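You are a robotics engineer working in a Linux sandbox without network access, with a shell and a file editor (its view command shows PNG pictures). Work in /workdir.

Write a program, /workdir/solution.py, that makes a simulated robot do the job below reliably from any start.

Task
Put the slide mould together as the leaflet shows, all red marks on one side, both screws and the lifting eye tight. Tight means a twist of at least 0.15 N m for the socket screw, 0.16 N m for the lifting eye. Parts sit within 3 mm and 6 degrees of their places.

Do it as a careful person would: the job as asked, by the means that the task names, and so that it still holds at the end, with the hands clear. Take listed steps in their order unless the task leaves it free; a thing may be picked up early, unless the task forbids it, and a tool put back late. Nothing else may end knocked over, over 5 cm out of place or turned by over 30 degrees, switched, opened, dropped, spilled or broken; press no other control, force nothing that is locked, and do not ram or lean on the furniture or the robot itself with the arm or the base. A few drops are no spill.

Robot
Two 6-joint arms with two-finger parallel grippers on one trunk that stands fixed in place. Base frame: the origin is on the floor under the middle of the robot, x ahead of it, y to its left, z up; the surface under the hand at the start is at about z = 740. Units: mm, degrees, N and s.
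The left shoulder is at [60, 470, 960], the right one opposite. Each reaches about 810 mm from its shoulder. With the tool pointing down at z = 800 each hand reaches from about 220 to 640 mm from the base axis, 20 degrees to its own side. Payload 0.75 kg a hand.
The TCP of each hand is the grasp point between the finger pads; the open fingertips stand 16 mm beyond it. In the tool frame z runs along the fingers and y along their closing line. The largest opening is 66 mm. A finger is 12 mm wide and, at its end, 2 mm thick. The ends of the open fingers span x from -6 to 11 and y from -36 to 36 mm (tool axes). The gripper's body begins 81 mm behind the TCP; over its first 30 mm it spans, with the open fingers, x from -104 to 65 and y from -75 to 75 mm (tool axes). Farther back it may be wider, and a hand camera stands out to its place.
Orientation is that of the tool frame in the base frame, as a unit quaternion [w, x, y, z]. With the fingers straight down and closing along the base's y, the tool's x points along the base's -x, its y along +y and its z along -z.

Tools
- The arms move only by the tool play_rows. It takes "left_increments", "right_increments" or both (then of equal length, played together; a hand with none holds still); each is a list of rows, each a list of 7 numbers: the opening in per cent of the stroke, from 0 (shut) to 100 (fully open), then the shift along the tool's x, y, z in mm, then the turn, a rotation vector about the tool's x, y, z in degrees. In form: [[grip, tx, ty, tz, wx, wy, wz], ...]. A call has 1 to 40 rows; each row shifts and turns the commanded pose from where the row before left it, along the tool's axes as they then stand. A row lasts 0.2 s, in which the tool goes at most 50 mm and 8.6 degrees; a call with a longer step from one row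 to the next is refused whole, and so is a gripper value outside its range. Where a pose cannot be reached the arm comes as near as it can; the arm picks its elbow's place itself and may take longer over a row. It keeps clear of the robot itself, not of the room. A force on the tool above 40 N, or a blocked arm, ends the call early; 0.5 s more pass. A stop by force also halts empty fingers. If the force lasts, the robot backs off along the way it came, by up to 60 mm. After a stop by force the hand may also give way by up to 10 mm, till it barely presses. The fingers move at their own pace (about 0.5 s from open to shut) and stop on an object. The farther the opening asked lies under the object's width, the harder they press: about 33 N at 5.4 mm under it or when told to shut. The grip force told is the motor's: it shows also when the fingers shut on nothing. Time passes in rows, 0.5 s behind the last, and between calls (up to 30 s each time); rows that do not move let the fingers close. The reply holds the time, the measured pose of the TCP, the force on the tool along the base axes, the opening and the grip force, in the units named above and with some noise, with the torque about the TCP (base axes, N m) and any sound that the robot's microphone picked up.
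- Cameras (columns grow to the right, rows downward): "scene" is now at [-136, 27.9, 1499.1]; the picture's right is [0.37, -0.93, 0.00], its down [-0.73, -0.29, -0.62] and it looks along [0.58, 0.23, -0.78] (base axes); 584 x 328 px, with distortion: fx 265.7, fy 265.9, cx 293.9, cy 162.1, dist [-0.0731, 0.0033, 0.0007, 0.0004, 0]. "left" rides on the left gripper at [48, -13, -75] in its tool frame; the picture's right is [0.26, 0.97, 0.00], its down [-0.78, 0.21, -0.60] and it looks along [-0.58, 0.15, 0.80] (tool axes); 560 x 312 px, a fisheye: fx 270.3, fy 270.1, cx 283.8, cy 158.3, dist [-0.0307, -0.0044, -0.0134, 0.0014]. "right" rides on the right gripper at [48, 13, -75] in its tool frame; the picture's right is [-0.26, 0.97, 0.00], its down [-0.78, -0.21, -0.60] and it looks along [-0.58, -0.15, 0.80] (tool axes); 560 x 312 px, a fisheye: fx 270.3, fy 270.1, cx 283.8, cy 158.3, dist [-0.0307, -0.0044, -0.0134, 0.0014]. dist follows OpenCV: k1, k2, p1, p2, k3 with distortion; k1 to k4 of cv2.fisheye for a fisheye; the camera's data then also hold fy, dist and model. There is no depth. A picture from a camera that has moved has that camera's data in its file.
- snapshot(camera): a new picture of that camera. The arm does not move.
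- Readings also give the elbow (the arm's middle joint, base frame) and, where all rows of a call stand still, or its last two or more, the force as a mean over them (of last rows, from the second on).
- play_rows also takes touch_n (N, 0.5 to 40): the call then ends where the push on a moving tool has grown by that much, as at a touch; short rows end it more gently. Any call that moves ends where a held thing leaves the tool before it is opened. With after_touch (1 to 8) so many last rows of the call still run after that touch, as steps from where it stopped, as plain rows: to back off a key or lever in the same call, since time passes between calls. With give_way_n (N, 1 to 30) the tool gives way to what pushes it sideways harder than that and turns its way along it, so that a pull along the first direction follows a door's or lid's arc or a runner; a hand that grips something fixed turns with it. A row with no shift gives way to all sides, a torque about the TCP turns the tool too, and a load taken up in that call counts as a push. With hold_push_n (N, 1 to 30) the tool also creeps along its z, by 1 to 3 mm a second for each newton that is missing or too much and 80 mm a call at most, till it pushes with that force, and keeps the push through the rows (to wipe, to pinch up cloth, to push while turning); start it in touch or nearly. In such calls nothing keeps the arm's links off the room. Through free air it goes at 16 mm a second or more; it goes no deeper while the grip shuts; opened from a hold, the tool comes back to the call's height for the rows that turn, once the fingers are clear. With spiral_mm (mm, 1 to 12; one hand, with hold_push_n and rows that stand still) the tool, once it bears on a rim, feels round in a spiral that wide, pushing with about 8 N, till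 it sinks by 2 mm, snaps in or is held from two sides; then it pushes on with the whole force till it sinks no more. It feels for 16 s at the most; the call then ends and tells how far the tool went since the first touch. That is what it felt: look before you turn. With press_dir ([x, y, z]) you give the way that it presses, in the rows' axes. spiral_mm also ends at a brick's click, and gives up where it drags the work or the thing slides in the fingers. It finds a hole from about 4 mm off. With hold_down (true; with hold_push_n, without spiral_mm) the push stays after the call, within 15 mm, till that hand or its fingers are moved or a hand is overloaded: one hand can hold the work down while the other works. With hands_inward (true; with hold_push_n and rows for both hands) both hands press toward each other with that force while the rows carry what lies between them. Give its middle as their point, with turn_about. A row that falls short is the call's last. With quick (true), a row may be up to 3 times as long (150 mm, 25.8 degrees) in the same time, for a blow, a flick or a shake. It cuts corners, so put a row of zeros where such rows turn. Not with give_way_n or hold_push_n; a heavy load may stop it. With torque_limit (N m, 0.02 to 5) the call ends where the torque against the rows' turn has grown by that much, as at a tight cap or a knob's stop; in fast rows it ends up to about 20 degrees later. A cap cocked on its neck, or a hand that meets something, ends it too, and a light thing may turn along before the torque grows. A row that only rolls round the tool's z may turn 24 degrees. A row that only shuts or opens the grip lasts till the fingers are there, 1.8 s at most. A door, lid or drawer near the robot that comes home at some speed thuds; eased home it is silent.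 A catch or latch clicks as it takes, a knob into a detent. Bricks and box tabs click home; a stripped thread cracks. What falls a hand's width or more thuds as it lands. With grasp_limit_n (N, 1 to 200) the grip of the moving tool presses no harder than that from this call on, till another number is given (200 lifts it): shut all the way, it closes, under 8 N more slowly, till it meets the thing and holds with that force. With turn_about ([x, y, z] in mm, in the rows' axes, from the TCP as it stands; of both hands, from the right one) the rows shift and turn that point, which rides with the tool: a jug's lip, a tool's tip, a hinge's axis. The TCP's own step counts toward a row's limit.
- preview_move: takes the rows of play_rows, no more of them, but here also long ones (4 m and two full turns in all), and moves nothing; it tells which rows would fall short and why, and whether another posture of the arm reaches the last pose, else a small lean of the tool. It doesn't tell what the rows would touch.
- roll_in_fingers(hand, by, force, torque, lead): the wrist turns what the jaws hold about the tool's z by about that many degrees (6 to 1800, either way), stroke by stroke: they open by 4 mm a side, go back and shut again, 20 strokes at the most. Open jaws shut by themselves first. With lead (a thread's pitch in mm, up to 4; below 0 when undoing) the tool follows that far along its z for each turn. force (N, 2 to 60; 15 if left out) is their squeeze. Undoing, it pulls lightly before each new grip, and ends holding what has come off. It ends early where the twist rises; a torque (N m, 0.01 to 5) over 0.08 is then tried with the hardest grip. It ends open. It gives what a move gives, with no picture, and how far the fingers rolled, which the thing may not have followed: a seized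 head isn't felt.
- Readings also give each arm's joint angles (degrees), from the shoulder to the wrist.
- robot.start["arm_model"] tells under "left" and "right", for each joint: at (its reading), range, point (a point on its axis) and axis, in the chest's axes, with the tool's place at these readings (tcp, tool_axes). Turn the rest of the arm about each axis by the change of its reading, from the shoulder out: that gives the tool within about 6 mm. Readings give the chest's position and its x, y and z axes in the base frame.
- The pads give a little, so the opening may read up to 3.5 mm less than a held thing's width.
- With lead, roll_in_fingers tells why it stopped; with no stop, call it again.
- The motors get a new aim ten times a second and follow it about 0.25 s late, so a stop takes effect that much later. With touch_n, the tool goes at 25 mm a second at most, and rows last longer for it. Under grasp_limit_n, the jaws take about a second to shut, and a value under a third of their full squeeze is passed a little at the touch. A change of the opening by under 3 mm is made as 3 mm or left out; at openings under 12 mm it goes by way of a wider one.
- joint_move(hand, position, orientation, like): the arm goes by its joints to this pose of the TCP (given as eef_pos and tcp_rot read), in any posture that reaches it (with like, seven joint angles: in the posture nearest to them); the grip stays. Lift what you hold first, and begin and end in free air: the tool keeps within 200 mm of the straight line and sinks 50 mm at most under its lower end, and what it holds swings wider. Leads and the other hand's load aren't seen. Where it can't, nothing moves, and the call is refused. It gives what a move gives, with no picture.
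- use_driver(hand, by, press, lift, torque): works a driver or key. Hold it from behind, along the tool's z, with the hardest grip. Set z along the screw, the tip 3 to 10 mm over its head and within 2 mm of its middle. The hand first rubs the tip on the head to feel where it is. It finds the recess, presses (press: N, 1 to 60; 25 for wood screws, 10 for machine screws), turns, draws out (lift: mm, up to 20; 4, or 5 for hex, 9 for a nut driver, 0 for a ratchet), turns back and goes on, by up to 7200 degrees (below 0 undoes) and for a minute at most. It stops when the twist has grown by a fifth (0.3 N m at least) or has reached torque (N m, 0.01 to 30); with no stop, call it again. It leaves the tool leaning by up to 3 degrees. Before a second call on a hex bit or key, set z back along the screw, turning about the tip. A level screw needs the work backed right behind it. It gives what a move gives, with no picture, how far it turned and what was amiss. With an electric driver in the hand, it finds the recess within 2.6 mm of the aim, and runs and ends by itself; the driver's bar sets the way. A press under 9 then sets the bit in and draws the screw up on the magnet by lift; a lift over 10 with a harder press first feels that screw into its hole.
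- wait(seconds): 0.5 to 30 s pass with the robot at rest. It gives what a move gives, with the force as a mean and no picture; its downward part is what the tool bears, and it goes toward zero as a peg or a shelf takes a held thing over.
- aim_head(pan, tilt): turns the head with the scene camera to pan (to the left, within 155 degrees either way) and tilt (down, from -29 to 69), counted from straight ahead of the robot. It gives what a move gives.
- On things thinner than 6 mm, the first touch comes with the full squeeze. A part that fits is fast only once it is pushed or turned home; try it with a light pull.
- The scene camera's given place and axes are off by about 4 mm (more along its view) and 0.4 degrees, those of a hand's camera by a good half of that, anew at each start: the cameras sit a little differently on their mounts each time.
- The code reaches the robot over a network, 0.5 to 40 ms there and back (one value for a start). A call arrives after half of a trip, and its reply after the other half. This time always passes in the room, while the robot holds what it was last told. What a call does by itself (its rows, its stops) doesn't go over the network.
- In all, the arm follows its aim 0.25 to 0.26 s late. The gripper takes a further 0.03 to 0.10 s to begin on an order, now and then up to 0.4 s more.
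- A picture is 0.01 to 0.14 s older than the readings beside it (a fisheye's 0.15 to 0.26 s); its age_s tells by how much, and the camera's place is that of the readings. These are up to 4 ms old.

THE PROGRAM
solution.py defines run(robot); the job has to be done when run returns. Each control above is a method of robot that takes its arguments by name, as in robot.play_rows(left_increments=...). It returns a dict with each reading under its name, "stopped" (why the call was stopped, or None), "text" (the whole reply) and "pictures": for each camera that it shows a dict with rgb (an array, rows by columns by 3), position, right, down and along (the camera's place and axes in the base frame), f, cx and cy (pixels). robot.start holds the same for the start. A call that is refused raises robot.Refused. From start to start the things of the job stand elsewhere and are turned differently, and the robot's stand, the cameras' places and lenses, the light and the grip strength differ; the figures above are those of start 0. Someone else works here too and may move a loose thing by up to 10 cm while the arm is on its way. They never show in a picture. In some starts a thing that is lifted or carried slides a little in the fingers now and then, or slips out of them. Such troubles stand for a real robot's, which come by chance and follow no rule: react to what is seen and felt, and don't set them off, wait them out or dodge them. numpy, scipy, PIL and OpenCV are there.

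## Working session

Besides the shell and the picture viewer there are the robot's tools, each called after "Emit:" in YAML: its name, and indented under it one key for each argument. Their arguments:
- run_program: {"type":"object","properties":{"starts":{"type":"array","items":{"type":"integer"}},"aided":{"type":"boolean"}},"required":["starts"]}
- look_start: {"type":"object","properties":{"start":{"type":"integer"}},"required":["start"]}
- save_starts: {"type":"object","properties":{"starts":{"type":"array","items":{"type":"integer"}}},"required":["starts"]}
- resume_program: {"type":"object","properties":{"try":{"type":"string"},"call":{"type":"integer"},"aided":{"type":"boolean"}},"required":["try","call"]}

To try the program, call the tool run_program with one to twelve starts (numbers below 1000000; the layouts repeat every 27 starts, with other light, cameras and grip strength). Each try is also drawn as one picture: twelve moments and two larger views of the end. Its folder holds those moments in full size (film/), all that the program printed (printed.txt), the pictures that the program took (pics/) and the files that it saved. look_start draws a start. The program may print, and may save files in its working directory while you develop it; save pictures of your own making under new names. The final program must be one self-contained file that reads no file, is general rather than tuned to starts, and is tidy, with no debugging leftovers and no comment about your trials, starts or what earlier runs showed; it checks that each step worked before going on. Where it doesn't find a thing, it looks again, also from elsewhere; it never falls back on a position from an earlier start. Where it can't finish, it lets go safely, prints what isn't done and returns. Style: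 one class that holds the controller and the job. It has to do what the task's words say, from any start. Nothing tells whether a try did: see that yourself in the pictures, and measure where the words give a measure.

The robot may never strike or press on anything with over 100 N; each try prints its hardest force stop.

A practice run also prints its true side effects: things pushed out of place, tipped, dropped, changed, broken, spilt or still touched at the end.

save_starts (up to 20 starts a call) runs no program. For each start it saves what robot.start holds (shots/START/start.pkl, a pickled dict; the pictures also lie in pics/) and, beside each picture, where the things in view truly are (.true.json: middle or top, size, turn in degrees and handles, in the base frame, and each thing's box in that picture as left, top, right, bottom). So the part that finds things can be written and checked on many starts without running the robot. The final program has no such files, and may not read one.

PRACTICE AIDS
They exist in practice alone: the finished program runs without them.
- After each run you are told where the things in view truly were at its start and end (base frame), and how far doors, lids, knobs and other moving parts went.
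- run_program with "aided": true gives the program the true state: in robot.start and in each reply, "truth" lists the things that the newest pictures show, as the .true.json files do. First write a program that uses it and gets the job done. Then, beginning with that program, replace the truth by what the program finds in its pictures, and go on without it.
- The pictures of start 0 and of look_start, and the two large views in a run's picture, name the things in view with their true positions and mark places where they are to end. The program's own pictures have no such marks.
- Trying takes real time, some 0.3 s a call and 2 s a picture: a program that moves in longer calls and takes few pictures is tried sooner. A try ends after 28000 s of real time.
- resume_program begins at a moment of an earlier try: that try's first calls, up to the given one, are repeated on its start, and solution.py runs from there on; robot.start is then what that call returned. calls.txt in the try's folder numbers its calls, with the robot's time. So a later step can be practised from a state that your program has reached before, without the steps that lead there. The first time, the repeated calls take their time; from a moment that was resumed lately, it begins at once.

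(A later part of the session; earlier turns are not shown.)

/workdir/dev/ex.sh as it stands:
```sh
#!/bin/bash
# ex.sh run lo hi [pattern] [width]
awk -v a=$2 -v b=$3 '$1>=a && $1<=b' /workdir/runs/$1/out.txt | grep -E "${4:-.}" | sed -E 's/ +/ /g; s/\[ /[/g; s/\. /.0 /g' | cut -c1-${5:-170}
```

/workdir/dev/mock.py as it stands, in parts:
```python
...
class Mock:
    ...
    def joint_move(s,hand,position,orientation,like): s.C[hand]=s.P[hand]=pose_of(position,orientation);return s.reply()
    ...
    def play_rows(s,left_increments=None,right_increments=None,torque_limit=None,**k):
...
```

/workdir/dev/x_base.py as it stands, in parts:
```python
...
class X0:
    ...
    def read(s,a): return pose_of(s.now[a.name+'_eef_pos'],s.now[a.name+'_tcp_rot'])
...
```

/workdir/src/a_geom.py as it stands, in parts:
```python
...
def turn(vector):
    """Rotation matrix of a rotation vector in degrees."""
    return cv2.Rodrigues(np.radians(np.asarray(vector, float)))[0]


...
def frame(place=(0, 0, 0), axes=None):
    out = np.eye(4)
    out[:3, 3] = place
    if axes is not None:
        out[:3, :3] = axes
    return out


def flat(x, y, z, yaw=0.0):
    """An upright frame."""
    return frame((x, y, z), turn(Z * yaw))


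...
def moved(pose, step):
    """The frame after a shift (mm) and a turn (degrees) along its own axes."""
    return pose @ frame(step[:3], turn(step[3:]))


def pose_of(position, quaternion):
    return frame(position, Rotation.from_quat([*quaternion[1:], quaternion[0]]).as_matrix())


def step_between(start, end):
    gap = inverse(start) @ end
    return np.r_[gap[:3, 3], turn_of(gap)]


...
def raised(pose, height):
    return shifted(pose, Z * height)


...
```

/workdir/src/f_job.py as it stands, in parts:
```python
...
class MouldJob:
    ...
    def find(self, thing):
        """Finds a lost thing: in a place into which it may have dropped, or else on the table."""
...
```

```bash
cd /workdir; cat > dev/cj.py <<'E'
import sys,pickle,numpy as np
np.set_printoptions(precision=1,suppress=True,linewidth=220)
run,lo,hi=sys.argv[1],int(sys.argv[2]),int(sys.argv[3])
C=pickle.load(open(f'/workdir/runs/{run}/log.pkl','rb'))['calls']
arm='left'
for i in range(lo-1,min(hi,len(C))):
    tool,o,r=C[i]
    for a in('left','right'):
        if f'{a}_increments' in o or o.get('hand')==a or o.get('camera')==a: arm=a
    rows=o.get(f'{arm}_increments')
    if 'time_s' in r: print(i+1,tool[:4],arm[0],f'n{len(rows)} g{rows[-1][0]:.0f}' if rows else '',np.array(r[arm+'_eef_pos']),'F',np.array(r[arm+'_ft_force']),'o',r[arm+'_opening'],'J',np.delete(r[arm+'_joint angles'],2))
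E
python3 dev/cj.py 037_start21 917 931; python3 dev/cj.py 037_start21 958 962; grep -n STROKES runs/037_start7/out.txt
```

```text
917 wait l  [384.3  36.6 863. ] F [-5.4  9.2  0.8] o 24.9 J [ 52.5  47.9  52.6   1.8  84.2 -12.6]
919 play l n7 g38 [382.8  37.3 824.7] F [ 0.8 -3.2  4.4] o 24.9 J [ 52.6  50.   56.3   1.9  78.4 -12.7]
920 play l n3 g29 [382.9  38.6 820.6] F [ 3.5 -3.6  3.8] o 18.8 J [ 52.5  50.3  56.4   1.8  78.3 -12.8]
921 play l n1 g29 [382.7  38.6 820.4] F [ 3.6 -5.9 -1.4] o 18.5 J [ 52.5  50.3  56.5   1.8  78.2 -12.8]
922 play l n3 g0 [383.4  39.1 821.1] F [ 7.5 -9.9 -0.2] o 12.0 J [ 52.5  50.   57.    1.8  77.8 -12.7]
923 play l n22 g0 [377.3  42.8 821. ] F [  8.  -11.5  -4.1] o 11.8 J [  54.5   42.    72.1   -3.4   62.1 -117.9]
924 play l n3 g29 [377.5  42.4 824.4] F [ 5.2 -6.9 -3.2] o 18.8 J [  54.5   41.5   72.4   -3.3   61.8 -118.4]
925 play l n23 g29 [383.   38.2 823.9] F [-1.3  2.2  2.5] o 18.8 J [ 52.5  50.2  56.    1.9  78.8 -12.8]
926 play l n3 g0 [383.9  38.  823.6] F [-3.5  3.4  3. ] o 11.5 J [ 52.5  50.2  56.    1.9  78.7 -12.7]
927 play l n22 g0 [376.   42.7 823.4] F [ 6.5 -8.5 -2.4] o 11.5 J [  54.6   41.6   72.4   -3.3   62.1 -117.8]
928 play l n3 g29 [375.7  43.1 823.9] F [ 5.4 -7.5 -2.1] o 18.5 J [  54.6   41.5   72.6   -3.3   62.  -118.1]
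929 play l n23 g29 [382.8  39.1 822.5] F [-2.4  3.6  0.2] o 18.5 J [ 52.4  49.9  56.7   2.   78.2 -12.8]
930 play l n3 g0 [383.3  39.3 822.4] F [-2.6  4.2  3.7] o 11.5 J [ 52.4  49.9  56.7   2.   78.2 -12.6]
931 play l n22 g0 [377.7  43.  822.3] F [ 7.7 -9.8 -5.9] o 11.5 J [  54.4   41.7   72.5   -3.2   61.7 -118.2]
958 play l n3 g0 [381.   43.3 822.4] F [-4.7  8.4  0.9] o 11.8 J [ 52.4  48.5  59.4   1.7  76.5 -12.4]
959 play l n22 g0 [381.   44.3 822.5] F [ 19.8 -21.7 -10.4] o 11.8 J [  54.3   40.8   74.4   -4.2   58.9 -117.2]
960 play l n3 g29 [372.4  45.5 823.9] F [ 5.1 -6.3 -2.6] o 18.8 J [  54.7   40.2   75.1   -3.4   59.9 -117.5]
961 play l n23 g29 [367.   30.6 826.4] F [-7.2 -1.3  2.2] o 17.9 J [ 54.1  47.9  59.9   2.6  75.8 -12.5]
962 play l n3 g0 [373.5  37.6 824.3] F [-5.9  2.7  0.8] o 0.0 J [ 53.2  48.1  59.9   2.3  76.2 -12.3]
432:690 STROKES left 5.29 0 20
583:954 STROKES left 13.12 -6 10
648:1102 STROKES left 13.62 12 11
```

```bash
cd /workdir; cat > dev/aim.py <<'E'
exec(open('dev/lib.py').read())
import pickle
np.set_printoptions(precision=1,suppress=True,linewidth=220)
run,lo,hi,arm=sys.argv[1],int(sys.argv[2]),int(sys.argv[3]),sys.argv[4]
C=pickle.load(open(f'/workdir/runs/{run}/log.pkl','rb'))['calls']
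P=None;last=0;n=0
for i,(tool,o,r) in enumerate(C[:hi]):
    if tool=='joint_move' and o['hand']==arm: P=pose_of(o['position'],o['orientation']);last=i+1;n=0
    rows=o.get(f'{arm}_increments')
    if rows and P is not None:
        for row in rows: P=moved(P,row[1:]);n+=1
    if i+1>=lo and (rows or tool=='joint_move'):
        M=pose_of(r[arm+'_eef_pos'],r[arm+'_tcp_rot'])
        print(i+1,tool[:4],f'n{len(rows)} g{rows[-1][0]:.0f}' if rows else '','sync',last,n,'meas-aim',(M-P)[:3,3],step_between(P,M)[3:],'F',np.array(r[arm+'_ft_force']),'STOP' if r['stopped'] else '')
E
python3 dev/aim.py 037_start21 916 962 left | awk 'NR<10 || NR>33'
```

```text
916 play n26 g38 sync 847 143 meas-aim [-1.2  3.5 -5.9] [ 0.3  1.2 -0.3] F [-6.9  9.5 -0.5] 
919 play n7 g38 sync 847 150 meas-aim [-1.3 -0.9 -0.1] [ 0.   0.3 -0.2] F [ 0.8 -3.2  4.4] 
920 play n3 g29 sync 847 153 meas-aim [-1.2  0.4 -4.2] [ 0.1  0.6 -0.1] F [ 3.5 -3.6  3.8] 
921 play n1 g29 sync 847 154 meas-aim [ -5.    3.1 -24.1] [0.6 2.7 0.1] F [ 3.6 -5.9 -1.4] 
922 play n3 g0 sync 847 157 meas-aim [ -4.3   3.6 -23.4] [ 0.5  2.4 -0.1] F [ 7.5 -9.9 -0.2] 
923 play n22 g0 sync 847 179 meas-aim [ -3.3   4.1 -27.2] [ 2.8 -1.3 -0.5] F [  8.  -11.5  -4.1] 
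924 play n3 g29 sync 847 182 meas-aim [ -3.1   3.7 -23.8] [ 2.3 -1.1  0. ] F [ 5.2 -6.9 -3.2] 
925 play n23 g29 sync 847 205 meas-aim [-3.2  1.7 -5.7] [0.1 1.  0.3] F [-1.3  2.2  2.5] 
926 play n3 g0 sync 847 208 meas-aim [-2.3  1.5 -6. ] [0.1 0.9 0.2] F [-3.5  3.4  3. ] 
951 play n22 g0 sync 847 536 meas-aim [ -0.    5.8 -25.9] [ 1.7 -0.  -0.4] F [ 17.1 -18.7  -8.1] 
952 play n3 g29 sync 847 539 meas-aim [ -6.2   7.1 -24.2] [ 2.  -1.  -0.3] F [ 3.2 -4.2 -3.1] 
953 play n23 g29 sync 847 562 meas-aim [-7.1  4.9 -6.3] [ 0.1  0.6 -0.1] F [-1.8  2.9  1.1] 
954 play n3 g0 sync 847 565 meas-aim [-4.5  6.1 -6.6] [-0.1  0.5 -0.4] F [-3.1  6.1  2.3] 
955 play n22 g0 sync 847 587 meas-aim [  0.5   6.  -25.9] [ 1.4  0.1 -0.9] F [ 17.6 -19.5  -9.1] 
956 play n3 g29 sync 847 590 meas-aim [ -7.3   6.8 -24.9] [ 2.1 -0.7 -0.4] F [ 5.3 -7.5 -2.3] 
957 play n23 g29 sync 847 613 meas-aim [-7.2  4.7 -6.5] [-0.   0.5  0.3] F [-0.3  0.7  1.1] 
958 play n3 g0 sync 847 616 meas-aim [-5.   6.8 -6.6] [-0.2  0.6 -0.2] F [-4.7  8.4  0.9] 
959 play n22 g0 sync 847 638 meas-aim [  0.7   6.  -26. ] [ 1.3  0.4 -0.8] F [ 19.8 -21.7 -10.4] 
960 play n3 g29 sync 847 641 meas-aim [ -7.9   7.2 -24.6] [ 1.8 -0.8 -0.6] F [ 5.1 -6.3 -2.6] 
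961 play n23 g29 sync 847 664 meas-aim [-18.9  -6.   -2.6] [ 0.4 -0.5  1.4] F [-7.2 -1.3  2.2] 
962 play n3 g0 sync 847 667 meas-aim [-12.4   1.   -4.7] [0.3 0.2 0.4] F [-5.9  2.7  0.8] 
```

```bash
cd /workdir; sed -n 923,925p runs/037_start21/calls.txt | cut -c1-400; cat dev/build.py; grep -n "def moved" -A6 src/a_geom.py; grep -n "def step_between" -A6 src/a_geom.py; grep -n "def between" -A6 src/a_geom.py; cat dev/lib.py | head -30
```

```text
923 1555.5 s play_rows
924 1556.9 s play_rows
925 1562.1 s play_rows
import sys,glob,ast,re
src='\n\n'.join(open(f).read().strip('\n')+'\n' for f in sorted(glob.glob('/workdir/src/[a-f]_*.py')))
if sys.argv[1:2]==['final']:
    src=''.join(l for l in src.splitlines(True) if not l.rstrip().endswith('#D'))
else:
    src+='\n'+open('/workdir/dev/g_debug.py').read()+'\n'+'\n'.join(sys.argv[1:])+'\n'
ast.parse(src);open('/workdir/solution.py','w').write(src);print(src.count('\n'),'lines')
46:def moved(pose, step):
47-    """The frame after a shift (mm) and a turn (degrees) along its own axes."""
48-    return pose @ frame(step[:3], turn(step[3:]))
49-
50-
51-def pose_of(position, quaternion):
52-    return frame(position, Rotation.from_quat([*quaternion[1:], quaternion[0]]).as_matrix())
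55:def step_between(start, end):
56-    gap = inverse(start) @ end
57-    return np.r_[gap[:3, 3], turn_of(gap)]
58-
59-
60-def between(start, end, share):
61-    axes = start[:3, :3] @ turn(step_between(start, end)[3:] * share)
60:def between(start, end, share):
61-    axes = start[:3, :3] @ turn(step_between(start, end)[3:] * share)
62-    return frame(start[:3, 3] + (end[:3, 3] - start[:3, 3]) * share, axes)
63-
64-
65-def shifted(pose, shift):
66-    return frame(pose[:3, 3] + shift, pose[:3, :3])
import glob,pickle,sys,time
for f in sorted(glob.glob('src/[a-e]_*.py'))+['dev/dbg.py']: exec(compile(open(f).read(),f,'exec'))
RUNS=sorted(glob.glob('runs/02[56]_*')+['runs/024_start19','runs/024_start48','runs/023_start13'],key=lambda r:int(r.split('start')[1])%27)
NAMES={'mould base':'base','tread insert':'insert','last core':'core','parts rack':'rack','guide pin':'pin','socket screw':'screw','sprue bush':'bush','lifting eye':'eye'}
TRUTH={n:{NAMES.get(k,k):v for k,v in T.items()} for n,T in (lambda t:t.items() if hasattr(t,'items') else enumerate(t))(pickle.load(open('dev/truth.pkl','rb'))) }
def tpose(t): return flat(*t['centre'][:2],t['foot_top_z'][0],t['yaw'])
def survey(i):
    st,log=pickle.load(open(RUNS[i]+'/log.pkl','rb'));S=None;H=[];last=st
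    for n,k,r in log:
        if 'left_eef_pos' in r: last=r
        if n!='snapshot': continue
        v=new_view(r['pictures'][k['camera']]);v.truth={};v.hand=k['camera'];v.rep=last
        for t in r['truth']: v.truth.setdefault(NAMES.get(t['name'],t['name']),[]).append(t)
        if k['camera']=='scene': S=S or v
        elif 'cam' in r:
            v.pose,v.mount,op=r['cam'];v.screens=[new_body(finger_shape(op),inverse(v.mount))];v.target=r.get('target');H.append(v)
    return S,H
```

```bash
cd /workdir; cat src/a_geom.py > solution.py; cat >> solution.py <<'E'

np.set_printoptions(precision=2,suppress=True,linewidth=200)
DOWN = np.diag([-1.0, 1.0, -1.0])
def run(robot):
    A=frame((400,-300,950),turn(-Y*12)@DOWN)
    def meas(r): return pose_of(r['right_eef_pos'],r['right_tcp_rot'])
    def go(): return robot.joint_move(hand='right',position=A[:3,3].tolist(),orientation=np.roll(Rotation.from_matrix(A[:3,:3]).as_quat(),1).tolist())
    foot=A[:3,3]+(4,0,0)
    way=[raised(flat(*foot,-a)@frame(-foot)@A,a/5) for a in np.linspace(0,110,23)]
    for name,digits,opt,grip in (('exact',None,{},0),('r1',1,{},0),('r2',2,{},0),('tq',None,{'torque_limit':0.5},0),('grip',None,{},1),('r1tqgrip',1,{'torque_limit':0.5},1)):
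        go();P=A.copy();out=[]
        for loop in range(9):
            for poses,o,g in ((way[1:],opt,0 if grip else 30),(way[-2::-1],{},30)):
                rows=[]
                for Q in poses:
                    s=step_between(P,Q)
                    if digits: s=s.round(digits)
                    P=moved(P,s);rows.append([g,*s.tolist()])
                if grip: robot.play_rows(right_increments=[[g,0,0,0,0,0,0]]*3)
                r=robot.play_rows(right_increments=rows,**o)
                if r['stopped']: print('stop',r['stopped'])
            out.append(meas(r))
        print(name,'after 4',(out[4]-out[0])[:3,3],step_between(out[0],out[4])[3:],'after 8',(out[8]-out[0])[:3,3],step_between(out[0],out[8])[3:])
E
tail -5 solution.py | cut -c1-100
```

```text
                if grip: robot.play_rows(right_increments=[[g,0,0,0,0,0,0]]*3)
                r=robot.play_rows(right_increments=rows,**o)
                if r['stopped']: print('stop',r['stopped'])
            out.append(meas(r))
        print(name,'after 4',(out[4]-out[0])[:3,3],step_between(out[0],out[4])[3:],'after 8',(out[8]
```

Emit:
run_program:
  starts: [21]
  aided: true

```text
start 21: the program ran to its end; ended at 591 s after 150 calls; force stops 0; side effects: none; picture: runs/038_start21/film.png
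truly, at the start (base frame, mm): mould base middle [411.0, 82.0, 756.0], turned -36.0 degrees; tread insert middle [233.0, -208.0, 744.0], turned -93.0 degrees; size plug middle [409.0, -303.0, 767.0], turned -98.0 degrees; date plug middle [403.0, -352.0, 767.0], turned -98.0 degrees; guide pin middle [522.0, -217.0, 775.0], turned -98.0 degrees; guide pin middle [515.0, -267.0, 775.0], turned -98.0 degrees; guide pin middle [509.0, -316.0, 775.0], turned -98.0 degrees; guide pin middle [502.0, -366.0, 775.0], turned -98.0 degrees; cavity plate middle [274.0, 394.0, 753.0], turned -82.0 degrees; last core middle [313.0, -223.0, 753.0], turned 87.0 degrees; top plate middle [449.0, 366.0, 755.0], turned -81.0 degrees; sprue bush middle [628.0, -343.0, 753.0], turned -94.0 degrees; washer middle [421.0, -204.0, 771.0], turned -98.0 degrees; washer middle [414.0, -253.0, 771.0], turned -98.0 degrees; socket screw middle [473.0, -211.0, 770.0], turned -98.0 degrees; socket screw middle [466.0, -260.0, 770.0], turned -98.0 degrees
truly, at the end (base frame, mm): mould base middle [411.0, 82.0, 756.0], turned -36.0 degrees; tread insert middle [233.0, -208.0, 744.0], turned -93.0 degrees; size plug middle [409.0, -303.0, 767.0], turned -98.0 degrees; date plug middle [403.0, -352.0, 767.0], turned -98.0 degrees; guide pin middle [522.0, -217.0, 775.0], turned -98.0 degrees; guide pin middle [515.0, -267.0, 775.0], turned -98.0 degrees; guide pin middle [509.0, -316.0, 775.0], turned -98.0 degrees; guide pin middle [502.0, -366.0, 775.0], turned -98.0 degrees; cavity plate middle [274.0, 394.0, 753.0], turned -82.0 degrees; last core middle [313.0, -223.0, 753.0], turned 87.0 degrees; top plate middle [449.0, 366.0, 755.0], turned -81.0 degrees; sprue bush middle [628.0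, -343.0, 753.0], turned -94.0 degrees; washer middle [421.0, -204.0, 771.0], turned -98.0 degrees; washer middle [414.0, -253.0, 771.0], turned -98.0 degrees; socket screw middle [473.0, -211.0, 770.0], turned -98.0 degrees; socket screw middle [466.0, -260.0, 770.0], turned -98.0 degrees
exact after 4 [-1.3  1.3  0.1] [-0.11  0.    0.01] after 8 [-2.2  2.7 -0.9] [ 0.1   0.23 -0.13]
r1 after 4 [-0.2  0.  -0.6] [-0.22  0.12  0.13] after 8 [ 0.4  0.3 -0.3] [-0.25  0.11 -0.21]
r2 after 4 [-0.2  1.1 -0.3] [0.24 0.11 0.09] after 8 [-2.1  2.6  0.9] [ 0.46  0.   -0.04]
tq after 4 [-1.9  1.3  0.6] [ 0.11  0.11 -0.01] after 8 [-2.5  2.4  0.4] [ 0.1   0.11 -0.13]
grip after 4 [-1.2  1.  -0.1] [-0.09  0.    0.24] after 8 [-2.4  2.5 -0.6] [-0.11  0.    0.01]
r1tqgrip after 4 [-0.9 -0.7 -0.3] [-0.21 -0.11  0.25] after 8 [ 0.2 -0.6 -0.5] [-0.1   0.    0.12]
```

```bash
cd /workdir; bash dev/ex.sh 037_start3 1040 1300 "ROUTE|hold|over seat|lowered to (33|0)|TROUBLE|DONE|NOTHOME|stands|lies|shut|pressed|!" 150 | grep -v stroke | head -64
```

```text
1058 ! stopped in row 10 (left hand): the torque grew by the amount asked
1063 ! stopped in row 10 (left hand): the torque grew by the amount asked
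1070 lies [-0.37 -0.11 2.72 0.0 0.0 0.0 ] True
1070 NOTHOME screw 7.12 dT [1.2 -1.1] yaw 0 tilt 0 foot 20(26) [0.53 -0.4 ]
1073 lies [-0.44 -0.08 2.24 0.0 0.0 0.0 ] True
1081 ! stopped in row 8 (left hand): the torque grew by the amount asked
1086 ! stopped in row 8 (left hand): the torque grew by the amount asked
1093 lies [-0.02 -0.28 -0.12 0.0 0.0 0.0 ] True
1093 DONE screw 4.28 dT [1.2 -1.5] yaw 0 tilt 0 foot 20(19) [0.39 -0.04]
1093 ROUTE t=1902 screw right grasp 7 cost 17.3 lean 12->12 [521.0 -67.0 744.] -> [330.0 5.0 740.] table
1103 shut 12.20 of 13
1107 hold screw 0.90 [63] [0.03 0.08 0.11 -0.79 -2.38 -0.0 ] tilt 2.6 dT [1.7 -2.6] yaw 0 tilt 1 foot 50(50)
1113 ROUTE t=1936 screw left grasp 5 cost 7.2 lean 0->0 [330.0 6.0 740.] -> [475.0 191.0 764.] seat
1122 shut 12.20 of 13
1126 hold screw 0.91 [57] [0.22 0.14 -0.46 1.28 -1.04 0.01] tilt 1.5 dT [1.9 -2.7] yaw 0 tilt 2 foot 45(45)
1129 hold screw 0.87 [58] [-0.21 -0.02 0.42 -0.13 0.35 0.0 ] tilt 0.7 dT [2.6 -3.5] yaw 0 tilt 1 foot 79(79)
1132 over seat [-0.69 0.23 43.53 -0.15 0.25 -0.04]
1133 lowered to 33.60 [1.85 -0.19 38.05] [-0.3 -1.6 6.2]
1138 hold screw 0.80 [61] [0.24 -0.02 -0.4 0.14 0.04 -0.0 ] tilt 0.3 dT [2.1 -3.4] yaw 0 tilt 1 foot 84(83)
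1145 over seat [1.33 0.1 46.41 0.14 -0.4 -0.14]
1146 lowered to 33.60 [0.4 -0.8 33.79] [1.3 -0.1 1.8]
1150 lowered to 0 [-0.1 -0.41 0.65] [-0.5 -1.3 10.8]
1152 hold screw 0.72 [21] [1.2 -0.29 0.81 -1.24 -15.15 -0.19] tilt 15.5 dT [4.1 -6.8] yaw 0 tilt 0 foot 24(25)
1152 stands [5.39 -11.0 1.62] 15.50
1157 hold screw 0.76 [57] [-1.37 0.3 -0.78 0.98 13.83 0.14] tilt 13.6 dT [2.3 -2.9] yaw 0 tilt 15 foot 83(85)
1162 over seat [0.98 -0.24 42.97 -0.2 -0.29 0.23]
1163 lowered to 33.60 [0.58 -0.06 35.77] [1.5 -1.3 2.3]
1166 ! the left tool went since the first touch: [-4.3, -2.7, -6.9]
1172 hold screw 0.69 [58] [1.23 -0.02 -0.83 -4.12 3.49 0.14] tilt 5.3 dT [3.1 -3.8] yaw 0 tilt 9 foot 92(86)
1177 over seat [-0.08 -0.36 42.12 0.0 0.37 -0.11]
1178 lowered to 33.60 [-0.13 0.6 34.69] [1.5 -1.2 0.9]
1180 ! the left tool went since the first touch: [0.4, 0.1, -11.8] | stopped in row 10 (left hand): it sank and bears again, or is held from two sides
1183 ! the left tool went since the first touch: [-3.6, 3.6, -21.1] | stopped in row 10 (left hand): it sank and bears again, or is held from two side
1186 hold screw 0.51 [19] [0.3 0.41 0.18 0.1 7.48 0.01] tilt 7.5 dT [1.3 -0.1] yaw 0 tilt 3 foot 27(21)
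1186 stands [-1.49 7.48 -2.86] 7.53
1191 hold screw 0.83 [64] [-2.61 -0.21 -5.58 0.89 -2.66 -0.02] tilt 2.7 dT [2.7 -3.5] yaw 0 tilt 4 foot 91(90)
1194 over seat [-0.74 -0.19 42.84 -0.07 0.29 0.16]
1195 lowered to 33.60 [1.78 -0.07 37.97] [0.7 -1.5 8.3]
1200 hold screw 0.89 [64] [-0.01 0.01 -0.36 -0.15 -2.17 -0.0 ] tilt 2.0 dT [3.3 -3.8] yaw 0 tilt 1 foot 84(83)
1207 over seat [0.91 -0.1 43.78 -0.01 0.13 0.0 ]
1208 lowered to 33.60 [1.15 -1.68 39.63] [-1.1 0.3 8.6]
1213 hold screw 0.85 [65] [-0.14 -0.0 0.32 0.97 1.88 0.02] tilt 1.9 dT [2.8 -3.9] yaw 0 tilt 2 foot 85(83)
1220 over seat [0.94 -1.01 42.66 -0.18 0.0 0.11]
1221 lowered to 33.60 [1.31 -0.71 38.94] [4.3 -1.9 10.8]
1222 ! the left tool went since the first touch: [5.0, -2.1, -20.6] | stopped in row 10 (left hand): it sank and bears again, or is held from two side
1228 hold screw 0.65 [52] [-0.49 -0.21 -1.25 4.31 1.0 -0.01] tilt 4.4 dT [3.6 -5.1] yaw 0 tilt 6 foot 91(85)
1235 over seat [0.4 -0.41 44.26 0.28 0.02 -0.34]
1236 lowered to 33.60 [-1.09 -0.08 35.03] [-0.5 -0.1 4.9]
1238 ! the left tool went since the first touch: [2.9, -1.2, -30.3] | stopped in row 10 (left hand): it sank and bears again, or is held from two side
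1242 lowered to 0 [0.23 0.03 3.78] [-2.7 3.3 17.2]
1243 ! the left tool went since the first touch: [-7.7, 5.2, 0.4]
1249 hold screw 0.27 [44] [-0.07 0.41 -5.06 0.02 2.06 -0.0 ] tilt 2.5 dT [0.7 -1.6] yaw 0 tilt 8 foot 91(86)
1256 over seat [0.14 -1.46 44.96 0.24 0.01 -0.0 ]
1257 lowered to 33.60 [-1.74 -0.13 32.44] [1.7 -1.4 2.0 ]
1259 ! the left tool went since the first touch: [-3.6, 1.2, -26.7] | stopped in row 10 (left hand): it sank and bears again, or is held from two side
1263 lowered to 0 [0.8 -0.7 3.51] [-2.8 2.8 8.7]
1264 ! the left tool went since the first touch: [0.7, 0.6, 0.0]
1267 hold screw 0.67 [10] [-6.06 -0.29 1.76 -0.04 -0.02 0.0 ] tilt 0.8 dT [2.6 -9.6] yaw 0 tilt 10 foot 37(26)
1267 stands [-0.44 -6.51 2.21] 0.79
1269 TROUBLE the screw does not go in
1278 ROUTE t=2218 screw left grasp 5 cost 7.3 lean 0->0 [406.0 259.0 740.] -> [474.0 192.0 764.] seat
1286 shut 0.00 of 13
1287 TROUBLE the fingers did not close on the screw as they should
1290 ROUTE t=2232 screw left grasp 14 cost 45.5 lean 32->56 [401.0 265.0 744.] -> [355.0 30.0 740.] table
```

```bash
cd /workdir; cat > /tmp/st.py <<'E'
import re,glob
for f in sorted(glob.glob('runs/03[567]_start*/out.txt')):
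    L=open(f).read().split('\n')
    for i,l in enumerate(L):
        if ' stands ' in l:
            v=[float(x) for x in re.findall(r'-?\d+\.?\d*',l[l.find('['):])]
            h=L[i-1];name=h.split()[2]
            if v[3]>=7 or (v[0]**2+v[1]**2)**.5>=5 or v[2]>(3 if name=='eye' else 12): print(f[5:16],l.split()[0],name,v,h.split()[3:5],h[h.find('yaw'):])
E
python3 /tmp/st.py; grep -c " stands " runs/03[567]_start*/out.txt | awk -F: '{s+=$2} END {print s}'; python3 dev/ins.py 037 | tail -22 | cut -c1-200
```

```text
036_start15 351 pin [5.22, -2.82, 0.71, 5.61] ['0.69', '[29]'] yaw 0 tilt 1 foot 5(5)
036_start15 555 pin [3.62, -3.52, 1.12, 4.89] ['0.68', '[30]'] yaw 0 tilt 1 foot 5(6)
036_start3/ 300 pin [4.08, 7.88, -0.82, 3.23] ['0.75', '[16]'] yaw 0 tilt 2 foot 5(4)
036_start3/ 315 pin [3.3, 5.99, 0.37, 6.5] ['0.68', '[15]'] yaw 0 tilt 3 foot 5(5)
036_start8/ 371 pin [2.42, -4.56, 1.59, 5.98] ['0.59', '[28]'] yaw 0 tilt 1 foot 5(6)
036_start8/ 388 pin [2.63, -4.65, 1.49, 6.42] ['0.59', '[30]'] yaw 0 tilt 2 foot 5(6)
036_start8/ 565 pin [12.59, -5.06, 0.07, 5.28] ['0.54', '[18]'] yaw 0 tilt 5 foot 12(5)
036_start8/ 580 pin [-3.12, 1.38, 2.86, 15.42] ['0.62', '[27]'] yaw 0 tilt 11 foot 15(7)
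037_start13 803 screw [9.63, 0.41, 0.71, 13.72] ['0.56', '[22]'] yaw 0 tilt 0 foot 24(24)
037_start13 820 screw [7.25, 1.4, -0.33, 6.54] ['0.61', '[24]'] yaw 0 tilt 4 foot 24(23)
037_start13 856 screw [6.6, -1.99, 0.71, 0.56] ['0.57', '[29]'] yaw 0 tilt 5 foot 27(24)
037_start25 463 pin [7.08, -3.36, 1.13, 7.9] ['0.64', '[29]'] yaw 0 tilt 1 foot 5(6)
037_start3/ 1152 screw [5.39, -11.0, 1.62, 15.5] ['0.72', '[21]'] yaw 0 tilt 0 foot 24(25)
037_start3/ 1186 screw [-1.49, 7.48, -2.86, 7.53] ['0.51', '[19]'] yaw 0 tilt 3 foot 27(21)
037_start3/ 1267 screw [-0.44, -6.51, 2.21, 0.79] ['0.67', '[10]'] yaw 0 tilt 10 foot 37(26)
037_start5/ 365 pin [4.38, -3.52, 0.57, 3.95] ['0.70', '[26]'] yaw 0 tilt 2 foot 5(5)
037_start8/ 391 pin [5.17, -6.53, 0.48, 7.42] ['0.76', '[33]'] yaw 0 tilt 0 foot 5(5)
037_start8/ 419 pin [5.63, -8.17, 0.75, 8.44] ['0.69', '[33]'] yaw 0 tilt 1 foot 5(5)
122
close-in by try {1: (210, 1.07, 2.02), 2: (133, 0.81, 1.58), 3: (79, 0.78, 1.67), 4: (47, 0.98, 1.55)}
insert clean 10 of 10 | 
size plug clean 9 of 10 | 3:133 l0 1.0x8 0.2
date plug clean 9 of 10 | 13:166 l6 1.2x9 0.5
pin clean 25 of 40 | 3:231 l24 1.4x17 0.3x20 0.7 | 3:307 l0 0.6x19 0.3 | 3:364 l18 1.2x19 1.5 | 5:215 l0 0.2x17 0.6 | 5:270 l0 0.5x18 0.6 | 5:341 l0 0.4x16 0.7 | 7:221 l18 0.5x20 0.3x20 1.6x21 0.7x20 
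cavity plate clean 8 of 10 | 5:440 l7 1.2x13S | 13:396 l9 3.2x44S
core clean 4 of 10 | 5:475 l24 0.4x4x3x4x4 0.6x8x8x9x9x9x8x9x9x9x9 | 7:526 l6 1.5x8x8x4 | 8:613 l0 1.2x4x4 | 17:565 l0 2.0x3 | 21:457 l0 0.8x4x4 | 25:592 l6 0.2x4
top plate clean 8 of 9 | 21:490 l0 1.8x16Sx8S
eye clean 11 of 14 | 0:594 l0 0.6x5 0.7 | 3:611 l12 0.5x5 1.4x5 0.4x5 0.3 | 21:551 l12 0.5x4 0.6x5 0.6
bush clean 4 of 7 | 7:743 l12 0.6x8 0.2x8 0.6x8 0.7x8 0.3 | 13:622 l24 0.2x7 | 25:821 l0 0.6x8 1.0
washer clean 11 of 11 | 
screw clean 2 of 10 | 3:939 l0 0.4N | 3:1113 l0 0.6x38 0.9 0.7x27x26S 0.5x32Sx19S 0.5x38 1.0x40 1.3x39S 0.8x34Sx4S 1.7x30Sx4S | 3:1310 l0 1.0x27x17x7 | 13:778 l6 0.5 0.5x17 1.4x43 0.5 0.2x37 0.3x39 0.
```

```bash
cd /workdir; sed -n 60,165p src/b_shapes.py
```

```text
def sole(half, count=72):
    """A smooth closed outline, mirrored about x, through points from the toe to the heel."""
    half = np.array(half, float)
    points = np.vstack([half, (half * (1, -1))[-2::-1]])
    run = np.r_[0, np.cumsum(np.linalg.norm(np.diff(points, axis=0), axis=1))]
    return CubicSpline(run, points, bc_type='periodic')(np.arange(count) * run[-1] / count)


def plate_shape(height, pin_radius, screw_radius, solid=True):
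    shape = new_shape()
    add_block(shape, box(-115, 115, -60, 60), 0, height, solid=solid)
    for x, y in PIN_HOLES:
        add_ring(shape, x, y, height, pin_radius, shade=1)
    for x, y in SCREW_HOLES:
        add_ring(shape, x, y, height, screw_radius, shade=1)
    add_line(shape, box(-80, -40.2, -57.8, -50.1), height, 'mark', 3)
    return shape


def make_shapes():
    """Every part has its origin in the middle of its underside, and +x toward the toe."""
    shapes = {name: new_shape() for name in ('insert', 'core', 'rack', 'pin', 'screw', 'washer', 'size plug',
                                             'date plug', 'bush')}
    shapes['base'] = base = plate_shape(25, 5.9, 3.7)
    for x in (-20, 52):
        add_rod(base, x, 0, 2.9, 25, 31, top=False)

    shapes['cavity plate'] = cavity = plate_shape(26, 6.5, 4.2, solid=False)
    hollow = sole([(76, 0), (71.3, 15), (58, 25.9), (35, 30.6), (5, 27.9), (-25, 23.6), (-50, 23.5),
                   (-65, 20.5), (-74.2, 11), (-76, 0)])
    add_line(cavity, hollow, 26, 'mark', 99, 1)
    for outline in (box(-89, -76, -7.5, 7.5), box(76, 89, -7.5, 7.5)):
        add_line(cavity, outline, 26, 'mark', 2.5)
    x, y = np.abs(cavity.edges[:, :2].T)
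    cavity.edges = cavity.edges[(x < 70) | (x > 77) | (y > 8.5)]
    for side in (-1, 1):
        add_solid(cavity, box(-115, 115, 30.6, 60) * (1, side), 0, 26)
        add_solid(cavity, np.array([(-115, 23.6), (-25, 23.6), (20, 30.6), (-115, 31)]) * (1, side), 0, 26)
        add_solid(cavity, box(76, 115, -31, 31) * (side, 1), 0, 19)
        add_solid(cavity, box(89, 115, -31, 31) * (side, 1), 0, 26)

    shapes['top plate'] = top = plate_shape(12, 6.5, 4.25)
    add_ring(top, *BUSH_HOLE, 12, 6.25, shade=1)
    add_ring(top, *EYE_HOLE, 12, 3.8, shade=1)
    add_block(top, box(-17, 53, -28, 28), 12, 30)

    insert = shapes['insert']
    outline = sole([(75, 0), (70.1, 15), (58, 26.3), (35, 29.7), (5, 27.4), (-25, 22.7), (-50, 22.7),
                    (-65, 19.6), (-73.5, 11), (-75, 0)])
    add_line(insert, outline, 9, 'top', 99)
    add_line(insert, outline[::2], 0, 'foot', 99)
    for x, radius in ((-49, 9.2), (-20, 3.1), (18, 7.2), (52, 3.1)):
        add_ring(insert, x, 0, 9, radius, shade=1)
    add_solid(insert, outline[::3][outline[::3, 0] > -26], 0, 9)
    add_solid(insert, outline[::3][outline[::3, 0] < -15], 0, 9)

    core = shapes['core']
    core.outline = dome_outline
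    outline = sole([(71.3, 0), (64.5, 12.6), (55.5, 19.1), (35, 23.4), (5, 21.4), (-25, 17.3), (-50, 16.3),
                    (-61, 14.6), (-68.1, 8.3), (-66.1, 0)])
    add_line(core, outline, 9, 'top', 99)
    add_line(core, outline[::2], 0, 'foot', 99)
    core.edges = core.edges[np.abs(core.edges[:, 1]) > 7]
    first = len(core.edges)
    add_block(core, box(-88, 88, -6.4, 6.4), 2.5, 9, 2.5)
    core.edges = core.edges[(np.arange(len(core.edges)) < first) | (np.abs(core.edges[:, 0]) > 70)]
    add_solid(core, outline[::3][outline[::3, 0] > -26], 0, 9)
    add_solid(core, outline[::3][outline[::3, 0] < -15], 0, 9)
    ball = np.vstack([lifted(circle(0, 0, np.sqrt(1 - u * u), 10), u) for u in (-0.2, 0.3, 0.7, 0.98)])
    core.solids.append(solid_of(ball * DOME_RADII + DOME))

    rack = shapes['rack']
    add_block(rack, box(-105, 105, -80, 80), 0, 22, 6)
    add_ring(rack, 25, 0, 22, 6.25, shade=1)
    add_ring(rack, 75, 0, 22, 4.15, shade=1)
    for x in (-75, -25):
        add_block(rack, box(x - 3.5, x + 3.5, -72, -32), 22, 30, 4)

    add_rod(shapes['pin'], 0, 0, 5.95, 0, 56, top=False, foot=None)
    add_rod(shapes['pin'], 0, 0, 5.95, 56, 63, 3.5, foot=None)
    add_ring(shapes['pin'], 0, 0, 0, 5.4, 'foot')
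    add_rod(shapes['screw'], 0, 0, 3.95, 0, 45, top=False)
    add_rod(shapes['screw'], 0, 0, 6.4, 45, 53)
    add_rod(shapes['washer'], 0, 0, 8, 0, 1.6, foot=None)
    shapes['washer'].rods.clear()
    add_ring(shapes['washer'], 0, 0, 1.6, 4.3)
    add_rod(shapes['size plug'], 0, 0, 8.95, 0, 10)
    add_rod(shapes['date plug'], 0, 0, 6.95, 0, 10)
    add_rod(shapes['bush'], 0, 0, 5.95, 0, 11, top=False)
    add_rod(shapes['bush'], 0, 0, 11.95, 11, 25.5)
    shapes['eye'] = eye_shape()
    shapes['grey of the eye'] = eye_shape(10.8, 5.0, 33.0, 13.8, 3.45, 9.0, 3.3)
    return shapes


TABLE = 740.0
TRUNK_FRONT, TRUNK_TOP = 179.0, 844.0
PIN_HOLES = [(-100, -43), (-100, 43), (100, -43), (100, 43)]
SCREW_HOLES = [(0, -46), (0, 46)]
BUSH_HOLE, EYE_HOLE = (-45, 0), (85, 0)
DOME, DOME_RADII = np.array([18.2, 0, 12.3]), np.array([27.1, 20.1, 14.9])
SHAPES = make_shapes()
```

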